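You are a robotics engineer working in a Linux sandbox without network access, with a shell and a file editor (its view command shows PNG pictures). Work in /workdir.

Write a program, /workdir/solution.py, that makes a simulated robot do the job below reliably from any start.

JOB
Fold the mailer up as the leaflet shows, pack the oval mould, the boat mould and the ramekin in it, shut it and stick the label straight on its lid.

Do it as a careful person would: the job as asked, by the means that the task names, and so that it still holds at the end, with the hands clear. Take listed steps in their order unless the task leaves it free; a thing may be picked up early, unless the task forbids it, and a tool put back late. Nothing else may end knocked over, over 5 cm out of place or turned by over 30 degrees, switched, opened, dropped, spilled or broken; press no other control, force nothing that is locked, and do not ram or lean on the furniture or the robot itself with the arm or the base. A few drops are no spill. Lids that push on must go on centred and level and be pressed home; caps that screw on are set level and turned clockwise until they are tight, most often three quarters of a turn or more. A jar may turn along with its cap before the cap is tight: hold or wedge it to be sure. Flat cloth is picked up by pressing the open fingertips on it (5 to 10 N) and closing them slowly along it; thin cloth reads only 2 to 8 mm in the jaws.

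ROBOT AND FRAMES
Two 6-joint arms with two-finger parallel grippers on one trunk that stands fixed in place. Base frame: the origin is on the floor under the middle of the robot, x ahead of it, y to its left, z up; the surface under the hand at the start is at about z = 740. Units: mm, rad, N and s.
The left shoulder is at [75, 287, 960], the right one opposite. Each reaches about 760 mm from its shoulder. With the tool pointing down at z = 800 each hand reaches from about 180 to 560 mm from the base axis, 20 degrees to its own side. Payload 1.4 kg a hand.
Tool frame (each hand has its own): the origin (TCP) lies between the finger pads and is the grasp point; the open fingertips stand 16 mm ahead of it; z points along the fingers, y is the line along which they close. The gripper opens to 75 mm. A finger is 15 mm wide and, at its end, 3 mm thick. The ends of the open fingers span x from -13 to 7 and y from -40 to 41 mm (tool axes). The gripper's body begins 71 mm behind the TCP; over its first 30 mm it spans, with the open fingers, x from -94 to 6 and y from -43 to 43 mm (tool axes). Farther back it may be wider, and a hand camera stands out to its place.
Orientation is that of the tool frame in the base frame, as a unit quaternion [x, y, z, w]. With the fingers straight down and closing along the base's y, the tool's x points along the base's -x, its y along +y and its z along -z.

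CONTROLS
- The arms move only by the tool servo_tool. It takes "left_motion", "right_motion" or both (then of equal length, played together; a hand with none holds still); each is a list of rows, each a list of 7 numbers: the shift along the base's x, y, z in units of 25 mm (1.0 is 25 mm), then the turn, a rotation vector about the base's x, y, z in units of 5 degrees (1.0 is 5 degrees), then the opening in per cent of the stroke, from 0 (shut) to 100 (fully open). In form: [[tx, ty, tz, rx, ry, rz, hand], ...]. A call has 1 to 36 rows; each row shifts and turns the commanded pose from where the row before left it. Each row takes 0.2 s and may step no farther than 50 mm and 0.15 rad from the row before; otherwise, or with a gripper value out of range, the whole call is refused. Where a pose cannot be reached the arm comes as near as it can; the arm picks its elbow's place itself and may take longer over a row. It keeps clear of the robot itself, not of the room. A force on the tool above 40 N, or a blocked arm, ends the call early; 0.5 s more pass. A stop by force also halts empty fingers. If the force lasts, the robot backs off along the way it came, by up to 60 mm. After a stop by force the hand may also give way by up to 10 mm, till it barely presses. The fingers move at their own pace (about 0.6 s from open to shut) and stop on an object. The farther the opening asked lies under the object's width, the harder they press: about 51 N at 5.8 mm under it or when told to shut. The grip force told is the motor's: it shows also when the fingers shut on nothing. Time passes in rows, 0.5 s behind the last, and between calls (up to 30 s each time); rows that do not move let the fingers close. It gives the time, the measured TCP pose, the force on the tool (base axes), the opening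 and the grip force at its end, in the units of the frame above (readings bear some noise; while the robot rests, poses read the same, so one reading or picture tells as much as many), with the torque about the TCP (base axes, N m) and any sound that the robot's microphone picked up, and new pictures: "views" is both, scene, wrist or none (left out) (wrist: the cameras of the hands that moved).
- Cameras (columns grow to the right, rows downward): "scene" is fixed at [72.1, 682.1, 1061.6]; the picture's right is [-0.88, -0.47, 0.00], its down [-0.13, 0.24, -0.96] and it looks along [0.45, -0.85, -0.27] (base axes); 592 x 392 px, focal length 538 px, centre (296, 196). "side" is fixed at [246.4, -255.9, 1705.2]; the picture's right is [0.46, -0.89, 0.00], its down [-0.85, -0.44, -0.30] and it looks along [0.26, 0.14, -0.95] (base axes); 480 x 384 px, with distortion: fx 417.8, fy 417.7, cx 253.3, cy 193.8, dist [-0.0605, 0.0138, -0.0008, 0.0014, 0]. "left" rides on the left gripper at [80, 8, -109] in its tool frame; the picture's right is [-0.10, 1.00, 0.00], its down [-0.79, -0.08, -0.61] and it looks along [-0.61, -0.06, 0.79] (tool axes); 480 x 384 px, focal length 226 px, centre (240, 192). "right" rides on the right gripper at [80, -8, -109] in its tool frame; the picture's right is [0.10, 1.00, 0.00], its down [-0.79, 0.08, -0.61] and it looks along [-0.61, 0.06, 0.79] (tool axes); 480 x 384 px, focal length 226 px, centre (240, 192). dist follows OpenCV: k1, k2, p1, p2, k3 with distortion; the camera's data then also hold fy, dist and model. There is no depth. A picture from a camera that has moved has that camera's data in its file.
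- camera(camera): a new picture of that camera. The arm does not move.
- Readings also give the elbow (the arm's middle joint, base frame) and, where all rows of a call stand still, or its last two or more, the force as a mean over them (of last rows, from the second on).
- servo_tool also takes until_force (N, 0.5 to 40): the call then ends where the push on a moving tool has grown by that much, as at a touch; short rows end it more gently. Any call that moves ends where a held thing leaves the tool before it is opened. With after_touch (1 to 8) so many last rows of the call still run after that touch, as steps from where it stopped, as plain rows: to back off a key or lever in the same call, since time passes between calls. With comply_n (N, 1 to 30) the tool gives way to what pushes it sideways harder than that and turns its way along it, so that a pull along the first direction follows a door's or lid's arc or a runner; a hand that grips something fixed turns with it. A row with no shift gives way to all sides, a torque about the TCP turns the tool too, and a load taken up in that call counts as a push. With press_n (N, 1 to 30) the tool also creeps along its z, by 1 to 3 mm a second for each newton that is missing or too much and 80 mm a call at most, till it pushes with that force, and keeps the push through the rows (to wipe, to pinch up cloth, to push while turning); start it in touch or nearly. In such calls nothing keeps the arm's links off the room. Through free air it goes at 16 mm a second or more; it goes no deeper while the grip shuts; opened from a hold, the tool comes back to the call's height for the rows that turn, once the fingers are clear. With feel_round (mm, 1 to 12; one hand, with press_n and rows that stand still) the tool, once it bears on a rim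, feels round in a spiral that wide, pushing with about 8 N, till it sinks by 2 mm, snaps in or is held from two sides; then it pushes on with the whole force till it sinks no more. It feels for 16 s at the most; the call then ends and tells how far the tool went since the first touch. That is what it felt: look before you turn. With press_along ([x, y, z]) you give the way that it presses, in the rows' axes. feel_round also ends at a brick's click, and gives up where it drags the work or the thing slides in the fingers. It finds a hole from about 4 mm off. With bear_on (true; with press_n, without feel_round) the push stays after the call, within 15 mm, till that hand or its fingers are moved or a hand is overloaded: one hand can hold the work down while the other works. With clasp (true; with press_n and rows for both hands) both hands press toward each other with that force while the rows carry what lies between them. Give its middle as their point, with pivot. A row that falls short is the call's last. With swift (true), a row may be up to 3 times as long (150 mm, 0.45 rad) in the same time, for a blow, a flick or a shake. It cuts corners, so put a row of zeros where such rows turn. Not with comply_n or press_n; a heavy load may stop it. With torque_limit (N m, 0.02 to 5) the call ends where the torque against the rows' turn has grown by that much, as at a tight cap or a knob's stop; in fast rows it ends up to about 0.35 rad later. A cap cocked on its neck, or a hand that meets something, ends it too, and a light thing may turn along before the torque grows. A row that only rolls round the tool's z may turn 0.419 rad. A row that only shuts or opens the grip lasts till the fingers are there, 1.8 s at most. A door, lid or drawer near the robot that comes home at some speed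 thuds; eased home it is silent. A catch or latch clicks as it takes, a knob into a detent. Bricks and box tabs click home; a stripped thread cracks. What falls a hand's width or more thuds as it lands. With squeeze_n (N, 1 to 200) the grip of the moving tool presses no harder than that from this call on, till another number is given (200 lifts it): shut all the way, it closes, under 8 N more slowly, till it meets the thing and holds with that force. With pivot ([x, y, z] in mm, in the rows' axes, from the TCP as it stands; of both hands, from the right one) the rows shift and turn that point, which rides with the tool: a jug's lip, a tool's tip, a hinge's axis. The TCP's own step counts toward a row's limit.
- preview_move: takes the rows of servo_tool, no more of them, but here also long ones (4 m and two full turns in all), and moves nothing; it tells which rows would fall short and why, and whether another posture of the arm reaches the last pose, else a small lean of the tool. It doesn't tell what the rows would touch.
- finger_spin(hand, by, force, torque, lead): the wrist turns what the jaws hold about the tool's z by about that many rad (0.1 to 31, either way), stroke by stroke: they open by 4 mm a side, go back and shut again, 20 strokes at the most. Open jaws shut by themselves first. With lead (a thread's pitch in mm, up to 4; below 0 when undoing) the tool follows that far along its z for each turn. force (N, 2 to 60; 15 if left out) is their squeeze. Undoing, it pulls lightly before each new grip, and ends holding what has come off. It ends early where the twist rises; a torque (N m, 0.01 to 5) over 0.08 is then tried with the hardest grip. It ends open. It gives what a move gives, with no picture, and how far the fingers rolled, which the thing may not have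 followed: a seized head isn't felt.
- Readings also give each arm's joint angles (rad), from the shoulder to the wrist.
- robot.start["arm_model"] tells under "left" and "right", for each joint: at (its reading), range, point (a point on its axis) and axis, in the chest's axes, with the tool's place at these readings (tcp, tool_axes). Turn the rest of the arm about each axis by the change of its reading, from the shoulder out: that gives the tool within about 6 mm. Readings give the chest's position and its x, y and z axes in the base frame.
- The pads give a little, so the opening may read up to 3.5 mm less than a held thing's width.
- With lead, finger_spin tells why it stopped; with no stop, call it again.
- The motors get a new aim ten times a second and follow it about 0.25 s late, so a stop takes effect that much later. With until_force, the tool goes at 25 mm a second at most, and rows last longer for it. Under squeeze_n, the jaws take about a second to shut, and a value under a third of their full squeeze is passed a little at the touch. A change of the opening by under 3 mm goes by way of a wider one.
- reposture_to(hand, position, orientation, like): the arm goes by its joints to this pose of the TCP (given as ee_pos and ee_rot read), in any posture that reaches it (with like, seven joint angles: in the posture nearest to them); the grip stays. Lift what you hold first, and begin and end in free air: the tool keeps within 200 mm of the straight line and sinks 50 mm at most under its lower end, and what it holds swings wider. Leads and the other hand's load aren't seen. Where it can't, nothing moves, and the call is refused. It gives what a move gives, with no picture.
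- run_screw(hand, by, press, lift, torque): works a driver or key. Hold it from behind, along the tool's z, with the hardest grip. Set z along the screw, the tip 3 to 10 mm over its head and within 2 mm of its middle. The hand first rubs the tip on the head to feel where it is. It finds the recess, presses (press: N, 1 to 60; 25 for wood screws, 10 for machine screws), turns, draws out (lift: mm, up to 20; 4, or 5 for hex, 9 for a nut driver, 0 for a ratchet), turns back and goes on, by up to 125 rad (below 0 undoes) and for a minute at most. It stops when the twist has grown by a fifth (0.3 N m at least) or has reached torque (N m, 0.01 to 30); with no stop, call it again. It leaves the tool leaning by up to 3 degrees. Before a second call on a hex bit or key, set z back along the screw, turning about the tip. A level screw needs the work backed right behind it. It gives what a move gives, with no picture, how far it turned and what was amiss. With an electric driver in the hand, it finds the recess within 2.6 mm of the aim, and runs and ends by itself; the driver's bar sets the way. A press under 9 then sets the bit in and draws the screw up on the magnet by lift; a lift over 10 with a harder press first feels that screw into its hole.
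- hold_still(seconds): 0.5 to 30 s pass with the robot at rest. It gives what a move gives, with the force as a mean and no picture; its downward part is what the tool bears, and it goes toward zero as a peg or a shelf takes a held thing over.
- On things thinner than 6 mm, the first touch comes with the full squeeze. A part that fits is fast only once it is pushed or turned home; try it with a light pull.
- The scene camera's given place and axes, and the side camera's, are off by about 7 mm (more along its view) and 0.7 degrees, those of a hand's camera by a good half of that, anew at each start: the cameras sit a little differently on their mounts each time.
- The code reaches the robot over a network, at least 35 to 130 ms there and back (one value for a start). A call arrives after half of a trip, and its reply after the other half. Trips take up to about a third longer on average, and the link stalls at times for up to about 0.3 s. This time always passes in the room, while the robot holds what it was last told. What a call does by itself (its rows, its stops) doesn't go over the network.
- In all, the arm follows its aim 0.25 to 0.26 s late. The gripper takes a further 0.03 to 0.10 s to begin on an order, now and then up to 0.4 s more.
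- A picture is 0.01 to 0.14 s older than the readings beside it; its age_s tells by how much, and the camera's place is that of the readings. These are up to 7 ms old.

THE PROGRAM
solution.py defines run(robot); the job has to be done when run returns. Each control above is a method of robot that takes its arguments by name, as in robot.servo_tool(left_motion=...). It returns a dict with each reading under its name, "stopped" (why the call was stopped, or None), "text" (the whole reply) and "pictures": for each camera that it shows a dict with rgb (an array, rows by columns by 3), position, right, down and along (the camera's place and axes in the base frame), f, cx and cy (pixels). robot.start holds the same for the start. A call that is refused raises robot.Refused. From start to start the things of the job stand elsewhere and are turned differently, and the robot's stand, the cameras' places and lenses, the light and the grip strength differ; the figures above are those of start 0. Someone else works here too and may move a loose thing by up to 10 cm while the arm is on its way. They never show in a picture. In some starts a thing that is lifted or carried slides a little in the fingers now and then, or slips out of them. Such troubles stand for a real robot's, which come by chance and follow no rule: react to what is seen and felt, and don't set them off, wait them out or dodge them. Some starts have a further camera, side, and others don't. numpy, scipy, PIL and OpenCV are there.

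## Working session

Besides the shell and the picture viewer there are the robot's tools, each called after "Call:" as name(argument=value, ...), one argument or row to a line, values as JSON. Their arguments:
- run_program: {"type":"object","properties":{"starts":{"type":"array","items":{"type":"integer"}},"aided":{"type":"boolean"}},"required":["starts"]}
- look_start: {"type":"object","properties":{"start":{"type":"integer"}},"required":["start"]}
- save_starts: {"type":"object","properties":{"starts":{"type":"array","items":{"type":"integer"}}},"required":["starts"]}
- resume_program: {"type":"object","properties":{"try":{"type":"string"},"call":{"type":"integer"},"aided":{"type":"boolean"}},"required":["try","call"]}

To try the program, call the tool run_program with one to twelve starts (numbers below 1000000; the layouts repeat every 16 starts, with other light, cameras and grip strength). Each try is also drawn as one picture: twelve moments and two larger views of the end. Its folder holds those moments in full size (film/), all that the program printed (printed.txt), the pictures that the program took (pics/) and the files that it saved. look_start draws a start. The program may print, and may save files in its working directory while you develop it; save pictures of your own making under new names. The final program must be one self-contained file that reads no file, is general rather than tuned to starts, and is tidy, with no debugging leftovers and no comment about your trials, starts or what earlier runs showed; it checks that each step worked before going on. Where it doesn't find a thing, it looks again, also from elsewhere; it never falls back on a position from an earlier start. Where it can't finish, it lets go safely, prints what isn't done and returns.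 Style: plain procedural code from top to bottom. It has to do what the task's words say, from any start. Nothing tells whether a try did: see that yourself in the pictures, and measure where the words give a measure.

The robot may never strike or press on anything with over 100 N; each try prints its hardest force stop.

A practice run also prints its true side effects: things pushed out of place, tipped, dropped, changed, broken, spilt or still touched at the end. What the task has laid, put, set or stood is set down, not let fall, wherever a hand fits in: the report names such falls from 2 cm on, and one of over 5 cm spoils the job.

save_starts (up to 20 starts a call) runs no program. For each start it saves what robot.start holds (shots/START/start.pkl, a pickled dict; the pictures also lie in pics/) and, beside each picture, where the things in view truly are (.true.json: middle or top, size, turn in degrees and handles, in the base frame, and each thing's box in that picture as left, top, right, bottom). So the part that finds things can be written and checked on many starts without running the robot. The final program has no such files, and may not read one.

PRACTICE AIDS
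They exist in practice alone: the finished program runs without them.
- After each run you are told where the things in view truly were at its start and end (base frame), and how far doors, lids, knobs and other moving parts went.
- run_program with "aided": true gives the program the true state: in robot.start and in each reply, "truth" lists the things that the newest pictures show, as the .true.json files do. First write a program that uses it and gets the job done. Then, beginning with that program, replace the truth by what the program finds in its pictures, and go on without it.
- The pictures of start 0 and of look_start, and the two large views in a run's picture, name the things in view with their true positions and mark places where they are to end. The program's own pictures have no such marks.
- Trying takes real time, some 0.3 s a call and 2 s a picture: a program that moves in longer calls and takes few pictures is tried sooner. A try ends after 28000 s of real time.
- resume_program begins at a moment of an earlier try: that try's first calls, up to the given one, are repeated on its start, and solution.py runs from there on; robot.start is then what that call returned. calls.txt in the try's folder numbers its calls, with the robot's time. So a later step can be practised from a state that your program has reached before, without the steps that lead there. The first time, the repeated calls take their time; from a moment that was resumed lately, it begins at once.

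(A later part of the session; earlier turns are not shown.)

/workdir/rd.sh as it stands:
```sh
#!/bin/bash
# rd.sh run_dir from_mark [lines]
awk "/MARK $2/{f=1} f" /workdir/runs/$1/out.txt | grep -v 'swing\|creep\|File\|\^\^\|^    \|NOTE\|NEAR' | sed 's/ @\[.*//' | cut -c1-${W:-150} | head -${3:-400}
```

```bash
cd /workdir && W=175 ./rd.sh 104_start52 wingR 62
```

```text
573 MARK wingR
574 MARK _fold_wings
578 obs left 0.65 moved [-3.7  3.3] 1.8 err [-1.9  1.6] -0.1  outerR~81 topR~78
583 felt [ 3.1 80.9 56.2] lid=-3
584 strip [-2.8 83.3 60. ] 
585 strip [-8.2 83.7 56.1] [0.4, 0.3, 24.1] 
589 obs right 0.64 moved [ 1.5 -2.7] 0.2 err [-1.2  1.2] 0.1  outerL~79
590 MARK strip
594 pinch [ 54.5  24.6 176. ] 1.7 flap=2.2 lid=-4.5 back~91.3 Lwing=92.1 Rwing=92.7 flap=2
595 (-15, 55) [ 68.3  25.9 170.6] 1.7 flap=52.3 lid=-7.2 back~91.3 Lwing=92.0 Rwing=92.7 flap=52 lid=-7
596 (-35, 114) [ 95.   25.9 148. ] 1.7 flap=111.6 lid=-26.3 back~91.3 Lwing=92.0 Rwing=92.7 flap=112 lid=-26
597 back [ 56.8  25.2 171.2] 1.7 flap=60.8 lid=-1.9 back~91.3 Lwing=92.0 Rwing=92.6 flap=61 lid=-2
598 off [  6.2  54.2 203.9] 29.7 flap=59.0 lid~-1.9 back=84.0 Lwing=92.0 Rwing=92.6 back=84 flap=59
603 obs right 0.6 moved [ 0.2 -0.5] 0.3 err [-0.9  1.7] -0.6  flap=58 outerL~79
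604 MARK flap
607 at [ 94.3 -11.2 137.5] [ 19.1 -11.3 137.3] 75.2 flap=59.0 lid=-7.2 back=84.0 [-11.2  88.2  55.1] lid=-7
608 on [ 48.8 -11.6 133.9] [-25.9 -11.4 142.2] 75.2 flap=58.9 lid=0.8 back~84.0 [-11.2  88.2  55.1] lid=1
609 tip [ 21.4 -12.  137.4] [ 27.8 -10.1 130.1] N 1.5 lag 2.8 lid=17
610 tip [ -2.8 -12.  123.3] [  7.  -10.7 122.4] N 1.8 lag 6.6 lid=33
611 tip [ -2.8 -12.  123.3] [ -0.6 -11.9 122.3] N 2.5 lag 0.9 lid=38
611 2.5 [ -0.6 -11.9 122.3] [-72.3 -11.3 144.9] 75.2 flap=58.9 lid=37.8 back~84.0 [-11.2  88.3  55. ] 
612 (array([ -2.8, -12. , 123.3]), array([0., 0., 0.])) [-11.5 -11.9 123.6] [-56.9 -11.7 140. ] 48.3 flap=58.7 lid=43.6 back~84.0 [-11.5  88.3  54.4] lid=44
613 (array([ -2.8, -12. , 123.3]), array([ 0.8,  0. , -0.1])) [ -9.4 -12.4 122.8] [-54.9 -12.3 138.9] 48.3 flap=58.7 lid=43.5 back~84.0 [-11.5  88.3  54.4] 
614 (array([ -2.8, -12. , 123.3]), array([ 1.3,  0. , -0.1])) [ -4.9 -12.5 121.6] [-50.7 -12.5 136.8] 48.3 flap=58.6 lid=42.2 back~84.0 [-11.5  88.3  54.4] 
615 (array([ -2.8, -12. , 123.3]), array([1.5, 0. , 0.2])) [ -3.1 -12.4 120.2] [-51.2 -12.3 125.5] 48.4 flap=69.6 lid=41.8 back~84.0 [-11.5  88.3  54.4] flap=70 lid=42
616 (array([ -2.1, -12. , 120.3]), array([1.4, 0. , 0.7])) [ -3.7 -13.3 118. ] [-50.1 -13.5 115.2] 46.5 flap=84.8 lid=42.8 back~84.0 [-11.5  88.7  54.2] flap=85
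617 (array([ -2.1, -12. , 116.3]), array([1.4, 0. , 1. ])) [ -2.3 -15.2 117.4] [-43.6 -15.1 106.4] 42.7 flap=103.1 lid=43.1 back~84.0 [-11.5  88.7  54.2] flap=103
618 (array([ -1.8, -12. , 110.5]), array([1.4, 0. , 1. ])) [  0.  -13.5 111.3] [-37.2 -13.6  95.5] 40.5 flap=117.6 lid=45.1 back~84.0 [-30.7 117.5   5.4] flap=118 lid=45
619 (array([ -2.8, -12. , 104.6]), array([1.2, 0. , 1.1])) [  4.7 -13.  110.1] [-30.3 -13.6  89.5] 40.6 flap=116.9 lid=48.7 back~84.0 [-30.7 117.4   5.5] lid=49
620 (array([ -2.8, -12. , 104.6]), array([0.5, 0. , 1. ])) [  1.8 -13.8 108.1] [-30.3 -14.   89.4] 37.1 flap=119.1 lid=50.8 back~84.0 [-30.7 117.4   5.5] lid=51
621 (array([ -2.8, -12. , 104.6]), array([0., 0., 1.])) [ -0.1 -13.6 106.6] [-32.9 -13.6  87.7] 37.8 flap=117.7 lid=51.6 back~84.0 [-30.7 117.4   5.5] 
622 STOP stopped in row 4 (right hand): the held thing left the tool; the commanded pose is now the
623 (array([ -7.9, -12. ,  97.5]), array([-0.2,  0. ,  1. ])) [ -5.2 -13.4 100.4] [-35.8 -13.7  78.1] 37.9 flap=114.8 lid=59.6 back~84.0 [-30.2 117.7   5.4] flap=115 lid=60
624 (array([ -7.9, -12. ,  97.5]), array([-0.5,  0. ,  0.8])) [ -5.4 -13.7 100.4] [-36.  -14.   78.1] 37.9 flap=114.7 lid=59.6 back~84.0 [-30.2 117.7   5.4] 
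625 (array([ -7.9, -12. ,  97.5]), array([-0.6,  0. ,  0.7])) [ -5.4 -13.7 100.4] [-36.  -14.   78.1] 37.9 flap=114.6 lid=59.7 back~84.0 [-30.2 117.7   5.4] 
626 (array([-13.8, -12. ,  89.1]), array([-0.8,  0. ,  0.5])) [-15.3 -10.4  89. ] [-42.1 -10.6  64.5] 36.4 flap=108.9 lid=70.5 back~84.0 [-30.2 118.    5.2] flap=109 front=86 
627 [-12.7 -12.   83.3] [-27.8  -8.4  72.6] [-71.7  -7.3  64.1] 44.7 flap=94.3 lid=82.6 back~84.0 [-30.6 117.4   5.2] flap=94 front=83 lid=83
628 [-15.2 -12.   75.1] [-40.7  -3.3  62.4] [-88.7  -3.1  74.8] 49.5 flap=88.0 lid=91.3 back=91.3 [-30.6 117.4   5.2] back=91 flap=88 lid=91
629 [-19.  -12.   56.8] [-40.1  -3.2  60.4] [-85.7  -4.2  78.3] 48.9 flap=88.0 lid=91.4 back=91.3 [-30.2 117.4   5.7] 
630 left [-14.5 127.7 169.9] [-53.5 128.3 164.2] 39.5 flap~88.0 lid=91.3 back~91.3 [-30.6 117.5   5.7] 
636 obs right 0.54 moved [-6.7 -9.5] 0.2 err [19.7  4.3] -0.4  lid=70 flap=75 wingL=91 wingR=90 back=100 front~74 back~100 lid~70 flap~101 outerL~73 outerR~102 fearR~76
641 obs left 0.53 moved [-18.   -2.6] 0.1 err [1.6 1.9] -0.2 
645 felt [-9.5 80.3 57.7] 
646 strip [-19.9  83.8  58.2] 
647 strip [-28.7  85.1  52.9] [0.7, 0.8, 24.9] 
651 obs right 0.64 moved [-1.2 -4. ] 0.2 err [-0.2  1.5] -1.1  lid~60 fearR~80
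658 at [ 88.3 -12.2 135. ] [ 13.4 -12.1 136.3] 74.9 flap=88.6 lid=90.8 back=91.3 [-28.5  89.   53.1] 
659 on [ 40.  -10.9 135.9] [-34.2 -10.8 146.1] 74.9 flap=88.6 lid=90.7 back~91.3 [-28.5  89.   53.1] 
660 tip [ 21.4 -12.  137.4] [  5.3  -8.4 128.3] N 1.5 lag -18.3 
661 tip [ -2.8 -12.  123.3] [ -7.2 -11.7 120.4] N 0.1 lag -5.2 
661 0.1 [ -7.2 -11.7 120.4] [-78.  -11.2 144.8] 74.9 flap=88.7 lid=90.6 back~91.3 [-28.7  88.8  53.4] 
662 (array([ -2.8, -12. , 123.3]), array([0., 0., 0.])) [ -7.4 -13.5 120.1] [-52.8 -13.1 135.7] 48.0 flap=88.7 lid=90.6 back~91.3 [-28.7  88.8  53.4] 
663 (array([ -2.8, -12. , 123.3]), array([0.4, 0. , 0.6])) [ -5.1 -14.  119.6] [-50.7 -13.6 134.7] 48.0 flap=88.8 lid=90.5 back~91.3 [-28.7  88.8  53.4] 
664 (array([ -2.8, -12. , 123.3]), array([0.5, 0. , 1.2])) [ -3.2 -15.1 121.4] [-48.9 -14.7 136.1] 48.0 flap=88.8 lid=90.5 back~91.3 [-28.4  88.7  53.5] 
665 (array([ -2.8, -12. , 123.3]), array([0.6, 0. , 1.6])) [  2.8 -14.  126.7] [-45.  -14.  130.8] 48.0 flap=88.8 lid=90.5 back~91.3 [-28.5  88.6  53.6] 
666 (array([ -2.8, -12. , 123.3]), array([0.2, 0. , 1.2])) [  0.3 -12.6 124.8] [-47.5 -12.5 129.2] 48.0 flap=88.9 lid=90.4 back~91.3 [-28.5  88.6  53.6] 
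667 (array([ -2.1, -12. , 120.3]), array([-0.,  0.,  1.])) [  3.9 -12.3 124.5] [-42.9 -12.9 120. ] 47.0 flap=88.9 lid=90.4 back~91.3 [-28.5  88.6  53.6] 
668 (array([ -2.1, -12. , 120.3]), array([-0.4,  0. ,  0.6])) [ -2.2 -11.9 119.3] [-49.1 -12.1 116.1] 47.0 flap=88.9 lid=90.4 back~91.3 [-28.5  88.6  53.6] 
669 (array([ -2.1, -12. , 116.3]), array([-0.4,  0. ,  0.6])) [  2.8 -10.1 118.4] [-38.6 -10.9 106.8] 43.0 flap=89.0 lid=90.3 back~91.3 [-28.5  88.6  53.6] 
670 (array([ -2.1, -12. , 116.3]), array([-0.8,  0. ,  0.7])) [ -0.8 -11.9 117.1] [-42.3 -12.2 106. ] 43.0 flap=89.0 lid=90.3 back~91.3 [-28.5  88.6  53.6] 
671 (array([ -1.8, -12. , 110.5]), array([-0.9,  0. ,  0.7])) [  1.   -8.1 113.5] [-35.9  -9.1  97.8] 40.1 flap=89.0 lid=90.2 back~91.3 [-28.5  88.6  53.6] 
672 (array([ -1.8, -12. , 110.5]), array([-1. ,  0. ,  0.4])) [ -1.6  -9.6 110.4] [-38.6 -10.1  95. ] 40.1 flap=89.1 lid=90.2 back~91.3 [-29.9  88.2  53.5] 
```

```bash
cd /workdir && ls && cat lid.py && cat job.py
```

```text
__pycache__
begin.py
build.py
cal.py
chain.py
core.py
d1.txt
d2.txt
dev.py
devlog.py
dry.py
e1.py
e2.py
edit.py
final.py
find.py
job.py
kin.py
label.py
lid.py
mk.sh
mkstub.sh
mont.py
near.sh
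o.sh
old
ops.py
pack.py
pics
pre.py
rd.sh
replay.py
room.py
runs
seen.py
shots
solution.py
start0
steps.py
sum.sh
t1.py
t10.py
t11.py
t12.py
t13.py
t14.py
t15.py
t16.py
t17.py
t18.py
t19.py
t2.py
t20.py
t21.py
t22.py
t23.py
t24.py
t25.py
t26.py
t27.py
t28.py
t29.py
t3.py
t30.py
t31.py
t4.py
t5.py
t6.py
t7.py
t8.py
t9.py
texts.py
vis.py
viz.py
x1.py
from steps import *
def lidpt(lam,r,d,y):
    """a point r along the lid from its crease and d in front of it, the lid being tipped forward by lam"""
    c,s=cs(lam); return np.array([53-r*s-d*c,y,59.1+r*c-d*s])
def steady(o,down,F=np.zeros(3),p=np.zeros(3)):
    """a row that keeps a holding hand where it took hold, bearing down and taking up the other hand's force F at p"""
    T=S[o]['held']; return [(T,0,np.r_[[0,0,-down]-F,TIP,np.cross(p-at(T,TIP),-F)])]
def take_lid(robot,o):
    """the box's frame follows this hand from now on, as if the lid that it pinches stood upright"""
    p=at_box(o); S['box']=S['box']@shifted(np.eye(4),[p[0]+S['r'][o+'_width']/2-53.7,0,0])
    anchor(o); S[o].update(rel=inv(S[o]['held'])@S['box'],way=np.zeros(6),F=np.zeros(3)); play(robot,{o:steady(o,4)})
def creep(robot,h,keyat,hinge,first,last,N):
    """bend a panel of the lid step by step with one fingertip, pushing as hard as it takes"""
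    o=OTHER[h]; grid=np.linspace(first,last+30,30)
    bearing=lambda p:np.degrees(np.arctan2(-(p-hinge)[0],(p-hinge)[1]))%360
    table=np.unwrap([bearing(keyat(t)[3:6]) for t in grid],period=360); table-=360*(table[0]>180); goal=first
    for i in range(24):
        S['box']=true_pose(o)@S[o]['rel']; p=at_box(h,-1); a=np.interp((bearing(p)+90)%360-90,table,grid)
        P('creep',round(a),'r',round(np.hypot(*(p-hinge)[:2])),'N',round(N,1),p,A(h[0].upper()+'wing','lid'))
        if a>last-5 and goal==last: return
        if i: N=np.clip(N+np.clip((goal-a-4)/8,-1,1),2.5,9)
        goal=min(a+20,last); S[h]['F']=np.zeros(3); tr=[kpose(h,load(keyat(t),keyat(t)[7:]*N),-1) for t in((a+goal)/2,goal,goal)]
        play(robot,{h:tr,o:[steady(o,4,0.8*F[:3]*[1,1,0],at(T,F[3:]))[0] for T,_,F in tr]})
    raise RuntimeError('a wing of the lid does not bend')
def wingkey(w):
    c,s=cs(w); r=ramp(w,[100,150],[36,33]); d=r*s-ramp(w,[0,45,90,135],[8,6,3,1.5])*c; y=77+r*c+ramp(w,[0,90,150],[0,4,2])*s
    gap=ramp(w,[50,85],[0,d+8]) if w<85 else d+ramp(w,[85,150,175],[8,4,-4])
    return key((0,ramp(w,[80,150],[55,74]),90),lidpt(0,47,d,y),max(gap,0),(-c,-s,0))
def bend_wing(robot,h):
    k=free(wingkey(-28)); o=OTHER[h]
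    run_keys(robot,h,key((5,45,80),[30,190,150]),mv(k,0,45,25),k,side=-1,step=20,tol=3); P('at',at_box(h,-1))
    run_keys(robot,h,k,free(wingkey(5)),side=-1)
    creep(robot,h,wingkey,lidpt(0,47,0,77),0,145,2.5)
    play(robot,{h:path(h,[load(wingkey(w),wingkey(w)[7:]*N) for w,N in((145,3),(160,2),(175,0))],side=-1,still=2),o:steady(o,4)}); P('flat',S['r'][h+'_width'],at_box(h))
    run_keys(robot,h,*[free(wingkey(w)) for w in(175,150,120,100)],mv(free(wingkey(100)),0,60,25),side=-1,step=15); P('off',W())
TOP=key((2,35,90),lidpt(0,84,0,42))
def grip_top(robot,h):
    for _ in range(3):
        run_keys(robot,h,key((5,40,70),[30,170,210],60),mv(TOP,0,55,80,60),mv(TOP,w=60),step=20,tol=3)
        run_keys(robot,h,mv(TOP,w=60),mv(TOP,w=15),TOP,still=3); P('top',at_box(h),S['r'][h+'_width'],W())
        if on_card(h): return
        ungrip_top(robot,h); observe(robot,h)
    raise RuntimeError('the fingers miss the lid')
def ungrip_top(robot,h):
    k=np.r_[TOP[:3],at_box(h),0,0,0,0]
    run_keys(robot,h,k,mv(k,w=30),mv(k,0,55,80,30),key((5,40,70),[20,170,210],30),step=25)
def flappt(lam,f,rho,off,y):
    c,s=cs(f); return lidpt(lam,100.9+rho*c+off*s,rho*s-off*c,y)
def twistkey(lam,f,w=0,rho=14): return key((lam+f,25,90),flappt(lam,f,rho,0,25),w)
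def twist_flap(robot,h):
    log=lambda n:P(n,at_box(h),S['r'][h+'_width'],A('flap','lid','back','Lwing','Rwing'))
    run_keys(robot,h,twistkey(0,0,50,70)+np.r_[0,0,0,0,35,0,0,0,0,0],twistkey(0,0,50),step=20,tol=2)
    run_keys(robot,h,twistkey(0,0,50),twistkey(0,0,15),twistkey(0,0),still=3); log('pinch')
    for a,b in(((0,0),(-15,55)),((-15,55),(-35,114))):
        run_keys(robot,h,load(twistkey(*a),(0,0,-2)),load(twistkey(*b),(0,0,-2)),still=4); log(b)
    run_keys(robot,h,twistkey(-35,114),twistkey(-24,88),twistkey(-8,61)); log('back')
    run_keys(robot,h,twistkey(-8,61),twistkey(-8,61,30),twistkey(-8,61,30,75)+np.r_[0,0,0,0,28,0,0,0,0,0],step=15); log('off')
def rearkey(lam,r,back,w,n=0,N=0,f=0):
    c,s=cs(lam+f); cl,sl=cs(lam)
    return key((back,38,90),lidpt(lam,r,-1.5,-12)+[ramp(lam,[0,40],[4,0]),0,0],w,(-N*c-n*cl,0,-N*s-n*sl))
def roofkey(lam,f,n=0):
    r=ramp(f,[60,90,116],[85,80,72]); d=lidpt(lam,r,-1.5,0)-flappt(lam,f,36,1.5,0); N=max(f-58,0)*0.045
    return rearkey(lam,r,np.degrees(np.arctan2(d[2],d[0])),np.linalg.norm(d),(n*85-N*(36+101*cs(f)[0]))/r,N,f)
def shut(robot,h):
    """tip the lid forward with one finger, curl the flap in with the other and press the lid home; tells whether nothing was in the way"""
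    log=lambda n:P(n,at_box(h,1),at_box(h,-1),S['r'][h+'_width'],A('flap','lid','back'),at_box(OTHER[h],-1))
    k=rearkey(-24,85,0,75)
    run_keys(robot,h,mv(k,0,55,70),mv(k,0,15,25),k,side=1,step=15,tol=2); log('at')
    run_keys(robot,h,k,rearkey(5,85,-5,75,1),side=1); log('on')
    n=min(2.5,push(robot,h,[rearkey(lam,85,ramp(lam,[5,42],[-5,-18]),75,1) for lam in(5,24,42)],1.5,side=1,most=4.5,slack=5,log='tip')); log(n)
    curl=[rearkey(42,85,-18,75,n),rearkey(42,85,-18,48,n)]+[roofkey(lam,f,n) for lam,f in((42,60),(43,76),(45,92),(48,106),(52,116),(59,116),(67,112))]
    if at_box(h,1)[0]>5 or not steer(robot,h,curl,1,log=log): back_off(robot,h,75); return False
    keys=[roofkey(67,112,n),rearkey(71,70,15,45,n+1),rearkey(78,70,-8,50,n+2),rearkey(93,72,-15,50,9)]
    for a,b in zip(keys,keys[1:]): run_keys(robot,h,a,b,side=1,step=6); log(b[3:6])
    run_keys(robot,h,rearkey(85,72,-15,50),rearkey(60,72,-10,50),key((10,45,90),[-10,130,170],40),side=1,step=15); log('left')
    return True
STRIP=key((10,45,0),[0,83.8,61],8.3)
def hold_strip(robot,h,x=0):
    """bear down on top of a side wall, which the lower fingertip first finds by pushing the box a little"""
    feel=key(STRIP[:3],[x,83,53],23); k=mv(STRIP,x)
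    for _ in range(3):
        observe(robot,h); run_keys(robot,h,key((15,40,0),[-20,170,150],23),mv(feel,0,45,40),mv(feel,y=18),side=1,step=20,tol=1.5)
        run_keys(robot,h,mv(feel,y=18),load(feel,(0,-1,0)),side=1,step=4,still=2); P('felt',at_box(h,1))
        S['box']=shifted(S['box'],bv([0,SIDE[h]*(at_box(h,1)[1]-89.7),0]))
        run_keys(robot,h,mv(k,z=3),load(k,(0,-1,-10)),side=-1,step=4,still=2); P('strip',at_box(h,-1))
        if 56<at_box(h,-1)[2]<65:
            run_keys(robot,h,load(k,(0,-1,-10)),load(k,(0,-1.5,-24)),side=-1,still=2); P('strip',at_box(h,-1),S['r'][h+'_ft_force'])
            if at_box(h,-1)[2]>50: return
        let_strip(robot,h)
    raise RuntimeError('the box cannot be held down')
def let_strip(robot,h):
    k=np.r_[STRIP[:3],at_box(h,-1),STRIP[6:]]
    run_keys(robot,h,load(k,(0,0,-10)),mv(k,z=4),mv(k,0,10,20),mv(STRIP,0,60,60),side=-1,step=20); run_keys(robot,h,OUT)
def fold_wing(robot,h):
    """fold a wing of the lid, which the other hand holds"""
    observe(robot,h)
    for _ in range(3):
        take_lid(robot,OTHER[h]); bend_wing(robot,h)
        if observe(robot,h,**{'wing'+h[0].upper():93})<15: mark('wing'+h[0].upper()); return
    raise RuntimeError('a wing of the lid does not stay in')
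def fold_wings(robot):
    locate(robot,R); grip_top(robot,R); fold_wing(robot,L)
    ungrip_top(robot,R); run_keys(robot,R,OUT); locate(robot,L); grip_top(robot,L); fold_wing(robot,R); ungrip_top(robot,L)
def shut_lid(robot):
    hold_strip(robot,L); observe(robot,R); mark('strip'); over=key((10,35,80),[45,150,235],50)
    for _ in range(3):
        run_keys(robot,R,OUT,over,step=25); twist_flap(robot,R); run_keys(robot,R,key((30,30,80),[-40,150,220]),step=25)
        if observe(robot,R,flap=58)<25: break
    else: raise RuntimeError('the tuck flap does not stay bent')
    mark('flap')
    for x in(-14,0,-22,0):
        run_keys(robot,R,OUT,mv(over,35,w=25),step=25); pressed=shut(robot,R); let_strip(robot,L)
        if pressed and observe(robot,R,lid=90,flap=90,wingL=90,wingR=90,back=88)<12: mark('shut'); return
        S['ang'].update(lid=50 if pressed else 15,flap=55); hold_strip(robot,L,x); observe(robot,R)
    raise RuntimeError('the lid does not stay shut')
from label import *
STEPS=[(prepare,'finding the things'),(prefold,'bending the front wall'),(fold_walls,'front and back wall'),(fold_ears,'the four ears'),(fold_sides,'the side walls'),(pack_moulds,'packing'),(fold_wings,"the lid's wings"),(shut_lid,'shutting the lid'),(stick_label,'the label')]
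def let_go(robot):
    for h in HANDS:
        if S[h].get('load'): travel(robot,h,raised(S[h]['taken'],35)); go(robot,h,S[h]['taken'],step=5,learn=False); release(robot,h,PINCH)
        elif tip(h)[2]<TABLE+170: back_off(robot,h,max(S[h]['grip'],25))
def withdraw(robot):
    for h in HANDS:
        if 'table' in S: travel(robot,h,rest(h))
def run(robot):
    S.clear(); begin(robot.start)
    for k,(step,_) in enumerate(STEPS):
        try: step(robot); mark('_'+step.__name__)
        except (RuntimeError,np.linalg.LinAlgError,robot.Refused) as trouble:
            report(f"Stopped: {trouble}. Not done: {', '.join(name for _,name in STEPS[k:])}.")
            print(__import__('traceback').format_exc())
            with suppress(RuntimeError,robot.Refused): let_go(robot)
            break
    else: report('The mailer is folded, packed, shut and labelled.')
    with suppress(RuntimeError,robot.Refused): withdraw(robot)
def report(text): print('REPORT',text)
from contextlib import suppress
```

```bash
cd /workdir && cat core.py ops.py
```

```text
import numpy as np
from kin import *
HANDS=('left','right')
OTHER={'left':'right','right':'left'}
KP=np.array([80,80,80,10,10,10.])
BAND=np.radians([[-0.55,-1.7,-1.5,-1.0,-0.75,-0.85],[0.55,1.6,0.9,1.1,0.65,0.8]])
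PLAY=np.radians([0.11,0.1,0.05,0.05,0.07,0.03])
FLEX=np.radians([0,0.13,0.1,0.6,0.7,0.2])
LAG=np.array([0,0,0,0.8,0.8,0.8])
TIP=np.array([1,0,16.])
TABLE=740.
S={}
def mark(name): pass
def sag(h,q):
    T,P,A=fk(h,q)
    c=np.array([(P[1]+P[2])/2,(P[2]+P[3])/2,(P[3]+P[4])/2,P[5],T[:3,3]+T[:3,:3]@[-35,0,-90]]); m=np.array([1.2,0.9,0.45,0.35,0.7])*9.81e-3
    tau=[0]+[A[j]@np.cross(m[j-1:]@(c[j-1:]-P[j]),[0,0,-1]) for j in range(1,6)]
    return FLEX*(tau-np.array([0,7,6,0.3,0,0]))
def begin(r):
    for h in HANDS:
        q=six(r,h)
        S[h]=dict(q=q,Tc=readpose(r,h),band=BAND.copy(),way=np.zeros(6),off=np.zeros(6),grip=r[h+'_width'],F=np.zeros(3),unsure=False)
        S[h]['aim']=true_pose(h)
    S['r']=r
def joints(h):
    s=S[h]; return s['q']+s['off']+sag(h,s['q'])
def true_pose(h): return fk(h,joints(h))[0]
def at(T,p): return np.asarray(p,float)@T[:3,:3].T+T[:3,3]
def tip(h,pt=TIP): return at(true_pose(h),pt)
def tool(az,tilt,roll,p,pt=TIP):
    R=rotv([0,0,np.radians(az)])@rotv([0,np.radians(180-tilt),0])@rotv([0,0,np.radians(roll)])
    return pose(R,np.array(p,float)-R@pt)
def shifted(T,d): return pose(T[:3,:3],T[:3,3]+d)
def raised(T,z): return shifted(T,[0,0,z])
def turned(a): return pose(rotv([0,0,np.radians(a)]),[0,0,0])
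def line(T0,T1,step=25,rstep=0.1,pt=TIP):
    a,b=at(T0,pt),at(T1,pt); rv=logr(T1[:3,:3]@T0[:3,:3].T)
    n=int(max(1,np.ceil(np.linalg.norm(b-a)/step),np.ceil(np.linalg.norm(rv)/rstep)))
    out=[]
    for t in np.arange(1,n+1)/n:
        R=rotv(rv*t)@T0[:3,:3]; out.append(pose(R,a+(b-a)*t-R@pt))
    return out
def commands(h,track):
    s=S[h]; q=(s['qd'] if np.any(s['F'][:3]) and 'qd' in s else s['q']).copy(); way=s['way'].copy(); seed=joints(h); out=[]; driven=np.zeros(6,bool); first=q; worst=0
    for T,g,F in track:
        seed,err=ik(h,T,seed)
        worst=max(worst,err)
        qd=seed-s['off']; qd=qd-sag(h,qd); d=qd-q; go=np.abs(d)>np.radians([0.06,0.06,0.08,0.12,0.15,0.3])
        way=np.where(go,np.sign(d),way); q=np.where(go,qd,q); driven|=go
        load=np.zeros(6)
        if np.any(F[:3]):
            Tt,P,A=fk(h,seed); load=(np.cross(A,at(Tt,F[3:6] if len(F)>3 else TIP)-P)@F[:3]+(A@F[6:] if len(F)>6 else 0))/1000/KP
        lead=np.where(way>0,s['band'][1],np.where(way<0,s['band'][0],0))
        out.append((q+lead+load,g,way,q))
    if worst>3: print('UNREACH',h,round(worst),T[:3,3].round())
    if worst>40: raise RuntimeError('out of reach')
    qs=np.array([first]+[o[3] for o in out]); haste=np.r_[LAG*(qs[2:]-qs[:-2])/2,np.zeros((1,6))]
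    over=np.max([np.maximum(o[0]-HI,LO-o[0]) for o in out],0) #dev
    if over.max()>0.02: print('CLIP',h,np.degrees(np.maximum(over,0)).round()) #dev
    return [(np.clip(o[0]+d,LO,HI),*o[1:]) for o,d in zip(out,haste)],driven
def take(r):
    S['r']=r; S.setdefault('heard',[]).extend(w for w in('click','thud') if w in r['text'])
    for h in HANDS: S[h]['q']=six(r,h)-PLAY*S[h]['way']
def rows_for(plan,n):
    """rows of servo_tool that lead through the planned joint commands, and the plan's index for each row"""
    last={h:S[h]['Tc'] for h in plan}; rows={h:[] for h in plan}; index=[]
    for k in range(n):
        Ts={h:fk(h,plan[h][k][0])[0] for h in plan}
        ds={h:np.r_[Ts[h][:3,3]-last[h][:3,3],logr(Ts[h][:3,:3]@last[h][:3,:3].T)] for h in plan}
        m=int(max(max(np.linalg.norm(d[:3])/49,np.linalg.norm(d[3:])/0.148) for d in ds.values()))+1
        for h,d in ds.items():
            rows[h]+=[[*map(float,d[:3]/m/25),*map(float,np.degrees(d[3:])/m/5),float(np.clip(plan[h][k][1]/0.75,0,100))]]*m
        last=Ts; index+=[k]*m
    return rows,index
def advance(T,rows,short=0):
    """the robot's commanded pose after rows, the last of which fell short by so much"""
    for k,row in enumerate(np.array(rows)):
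        if k==len(rows)-1: row=row*max(0,1-short/max(25*np.linalg.norm(row[:3]),0.1))
        T=pose(rotv(np.radians(5*row[3:6]))@T[:3,:3],T[:3,3]+25*row[:3])
    return T
def number_after(text,word): return float(text.split(word)[1].split()[0])
def play(robot,tracks,learn=True,again=3):
    """move the hands together along tracks of (pose, opening, load), and go on after harmless stops"""
    n=max(len(t) for t in tracks.values()); tracks={h:t+t[-1:]*(n-len(t)) for h,t in tracks.items()}; plan={}; driven={}
    for h,t in tracks.items(): plan[h],driven[h]=commands(h,[(T,t[k-1][1] if 0<k<n-1 else w,F) for k,(T,w,F) in enumerate(t)])
    rows,index=rows_for(plan,n)
    for a in range(0,len(index),36):
        r=robot.servo_tool(views='none',**{h+'_motion':rows[h][a:a+36] for h in plan})
        short={h:text for h in plan for name,text in r.items() if name.startswith(h+' hand out of reach')}; why=r['stopped'] or next(iter(short.values()),'')
        end=min(a+(int(number_after(why,'row ')) if 'row ' in why else 36),len(index)); k=index[end-1]
        for h in plan:
            S[h]['Tc']=advance(S[h]['Tc'],rows[h][a:end],number_after(short[h],'short by ') if h in short else 0)
            S[h].update(way=plan[h][k][2],qd=plan[h][k][3],aim=tracks[h][k][0],grip=tracks[h][k][1],F=tracks[h][k][2],unsure=h in short or S[h]['unsure'])
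        anew={h:readpose(r,h) if r['stopped'] else advance(readpose(S['r'],h),rows.get(h,[])[a:end]) for h in HANDS}; take(r)
        gap=lambda h,T:np.linalg.norm(T[:3,3]-r[h+'_ee_pos'])
        gave_way=any(gap(h,S[h]['Tc'])>45>gap(h,anew[h])+20 for h in plan if not np.any(S[h]['F'][:3]))
        if r['stopped'] or gave_way:
            print('STOP',why[:90] or 'gave way'); bearing={h:[(S[h]['aim'],S[h]['grip'],S[h]['F'])] for h in HANDS if h not in plan and np.any(S[h]['F'][:3])}
            for h in HANDS:
                S[h].update(Tc=anew[h],unsure=not r['stopped'])
                if h not in bearing: S[h].update(way=np.zeros(6),aim=true_pose(h),F=np.zeros(3))
            harmless='left the tool' in why and not any(S[h].get('load') for h in plan)
            if again and harmless: return play(robot,{**bearing,**{h:t[k:]+t[-1:] for h,t in tracks.items()}},False,again-1)
            if again and not r['stopped']: return play(robot,{**bearing,**{h:track(h,[t[k][0]],t[k][1])+t[k:] for h,t in tracks.items()}},False,again-1)
            if again and bearing: play(robot,bearing,again=0)
            return r
        if short:
            print('NOTE',*short,why)
            return play(robot,{h:t[k+1+3*(3-again):]+t[-1:] for h,t in tracks.items()},False,again-1) if again else r
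    for h in plan:
        s=S[h]
        if learn and not np.any(s['F'][:3]):
            short=np.clip(s['qd']-s['q'],-0.01,0.01)
            for j in np.flatnonzero(driven[h]): s['band'][int(s['way'][j]>0),j]+=0.6*short[j]
            s['band']=np.clip(s['band'],BAND-0.03,BAND+0.03)
    return r
def fresh(robot,h):
    """have the robot take a known commanded pose again; the hand must be in free air"""
    r=robot.hold_still(seconds=0.5); p=np.array(r[h+'_ee_pos'])+[0,0,15]
    take(robot.reposture_to(hand=h,position=list(p),orientation=list(r[h+'_ee_rot']),like=list(r[h+'_joint angles'])))
    S[h].update(Tc=pose(readpose(r,h)[:3,:3],p),aim=true_pose(h),way=np.zeros(6),unsure=False)
def track(h,poses,grip=None,F=(0,0,0),step=25,rstep=0.1,still=1,start=None):
    g=S[h]['grip'] if grip is None else grip; T0=S[h]['aim'] if start is None else start; out=[]
    for T in poses: out+=line(T0,T,step,rstep); T0=T
    return [(T,g,np.array(F,float)) for T in out+[T0]*still]
def miss(h): return tip(h)-at(S[h]['aim'],TIP)
def settle(robot,hands,tol=1.2):
    for i in range(4):
        off=[h for h in hands if np.linalg.norm(miss(h))>tol]
        if not off: break
        play(robot,{h:track(h,[],still=1) for h in off})
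def go(robot,h,*poses,tol=None,learn=True,**kw):
    play(robot,{h:track(h,poses,**kw)},learn)
    if tol is not None: settle(robot,[h],tol)
    return S['r']
def lean(h,back,out,spin,p,pt=TIP):
    """tool pose with its point pt at p; the wrist leans toward the robot and to the hand's own side, and spin turns the camera from the robot to that side"""
    s=SIDE[h]; k=np.sin(np.radians(spin))**2; turn=lambda *v:rotv(np.radians(v))
    R=turn(0,-back*k,0)@turn(-out*s,0,0)@turn(0,-back*(1-k),0)@turn(0,0,-spin*s)@np.diag([-1.,1,-1])
    return pose(R,np.array(p,float)-R@pt)
from cal import *
from dev import P,mark
import dev
def bv(F): return S['box'][:3,:3]@np.array(F,float)
def where(h,pt=TIP): return at(inv(S['box']),tip(h,pt)).round(1)
def A(*names):
    t={dev.short(a['name']):a['now'] for a in dev.R[0].known.values() if 'now' in a}
    new={dev.short(a['name']) for a in dev.R[0].last.get('truth') or []}
    return ' '.join(f"{n}{'=' if n in new else '~'}{t.get(n,'?')}" for n in names)
def key(att,p,w=0,F=(0,0,0)): return np.r_[att,p,w,F].astype(float)
def mv(k,x=0,y=0,z=0,w=0): return k+np.r_[0,0,0,x,y,z,w,0,0,0]
def free(k): return np.r_[k[:7],0,0,0]
def load(k,F): return np.r_[k[:7],F]
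def kpose(h,k,side=0):
    s=SIDE[h]; pt=np.array([1,side*s*k[6]/2,16.])
    return S['box']@lean(h,*k[:3],k[3:6]*[1,s,1],pt),k[6],np.r_[bv(k[7:]*[1,s,1]),pt]
def path(h,keys,side=0,step=8,fast=30,still=1):
    T,w,F=kpose(h,keys[0],side); F0=F if np.any(S[h]['F'][:3]) else np.zeros(3)
    out=[(t,w,F0) for t in line(S[h]['aim'],T,fast,0.13)[:-1]]+[(T,w,F)]
    for a,b in zip(keys,keys[1:]):
        n=int(max(1,np.ceil(np.linalg.norm((b-a)[3:6])/step),np.ceil(np.abs(b-a)[:3].max()/6),np.ceil(abs(b-a)[6]/12),np.ceil(np.abs(b-a)[7:].max()/6)))
        out+=[kpose(h,a+(b-a)*t,side) for t in np.arange(1,n+1)/n]
    return out+out[-1:]*still
def run_keys(robot,h,*keys,tol=None,**kw):
    play(robot,{h:path(h,keys,**kw)})
    if tol: settle(robot,[h],tol)
def cs(a): return np.cos(np.radians(a)),np.sin(np.radians(a))
def press(robot,h,att,p,F=18,w=0,z=3):
    run_keys(robot,h,key(att,[*p,z+45],w),key(att,[*p,z+10],w),step=20,tol=2.5)
    run_keys(robot,h,key(att,[*p,z+10],w),key(att,[*p,z],w),key(att,[*p,z],w,(0,0,-F)),step=5,still=2)
def at_box(h,side=0): return where(h,np.array([1,side*SIDE[h]*S['r'][h+'_width']/2,16.]))*[1,SIDE[h],1]
L,R='left','right'
def true_box():
    a=[a for a in dev.R[0].known.values() if a['name']=='mailer'][0]
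    return planar(a['centre'][0],a['centre'][1],a['yaw']+90)
def angles():
    m={'front wall':'front','back wall':'back','lid':'lid','tuck flap':'flap'}
    for s,t in(('left','L'),('right','R')):
        m.update({f'{s} outer wall':'outer'+t,f'{s} wall top':'top'+t,f'{s} inner wall':'inner'+t,f'{s} front ear':'fear'+t,f'{s} back ear':'bear'+t,f'{s} lid wing':'wing'+t})
    return {m[a['name'][7:]]:a['now'] for a in dev.R[0].known.values() if 'now' in a and a['name'][7:] in m}
def sync():
    if 'G' not in S: S['G']=S['box']@inv(true_box())
    S['box']=S['G']@true_box(); S['ang']={'lid':4,**S.get('ang',{}),**angles()}
def yielding(h,p,n):
    T,P_,A_=fk(h,joints(h)); return ((np.cross(A_,p-P_)@n)**2/KP).sum()/1000
def push(robot,h,keys,N,side,most,slack=4,log=None):
    """follow keys whose last three entries give the way of the load, and adapt the push to how far the tip lags"""
    for a,b in zip(keys,keys[1:]):
        for _ in range(3):
            k=lambda k:np.r_[k[:7],k[7:]*N]
            play(robot,{h:path(h,[k(a),k(b)],side,6)[1:]}); a=b
            T,_,F=kpose(h,b,side); p=tip(h,F[3:]); lag=(at(T,F[3:])-p)@F[:3]
            if log: P(log,b[3:6],at_box(h,side),'N',round(N,1),'lag',round(lag,1))
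            N=np.clip(N+0.9*lag/yielding(h,p,F[:3]),0.1,most)
            if lag<slack or N==most: break
    return N
def steer(robot,h,keys,side=0,log=None):
    """follow keys, and add to their load what keeps the fingertip on its way in the box's X and Z; tells whether it kept to it"""
    extra=np.zeros(3)
    for a,b in zip(keys,keys[1:]):
        for _ in range(3):
            S[h]['F']=np.zeros(3); play(robot,{h:path(h,[load(k,k[7:]+extra) for k in(a,b)],side,6)[1:]}); a=b
            lag=(b[3:6]-at_box(h,side))[::2]
            if log: log((b[3:6],extra))
            T,P_,A_=fk(h,joints(h)); J=np.cross(A_,at(T,TIP)-P_)@S['box'][:3,:3:2]
            if np.linalg.norm(lag)>18: return False
            if np.linalg.norm(lag)>1.5: extra[::2]+=np.clip(600*np.linalg.solve(J.T/KP@J,lag),-2,2); extra/=max(1,np.linalg.norm(extra)/8)
            if np.linalg.norm(lag)<3.5: break
    return True
def back_off(robot,h,w,far=90):
    """stop pushing, open the fingers and draw them back along their length"""
    T=S[h]['aim']=true_pose(h); go(robot,h,T,grip=w,still=3,learn=False); go(robot,h,shifted(T,-far*T[:3,2]),step=15)
def spot(name,x,y,off,**ang):
    """a point beside a panel, given as on the flat blank, and the panel's inward normal"""
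    T=frames(ang)[IDX[name]]; return at(T,[x,y,THICK/2+off]),T[:3,2]
def ramp(t,ts,vs): return np.interp(t,ts,vs)
def trace(robot,h,tr,n=2,names=(),side=0):
    for i in range(0,len(tr),n):
        play(robot,{h:tr[i:i+n]}); T,_,F=tr[i:i+n][-1]
        P(' tr',(at(inv(S['box'])@T,F[3:] if len(F)>3 else TIP)*[1,SIDE[h],1]),at_box(h,side),A(*names))
def jaw(robot,h,w,**opts):
    r=robot.servo_tool(**{h+'_motion':[[0,0,0,0,0,0,float(w/0.75)]]},**opts); S[h]['grip']=w; take(r)
    return r[h+'_width'],r[h+'_grip_force']
```

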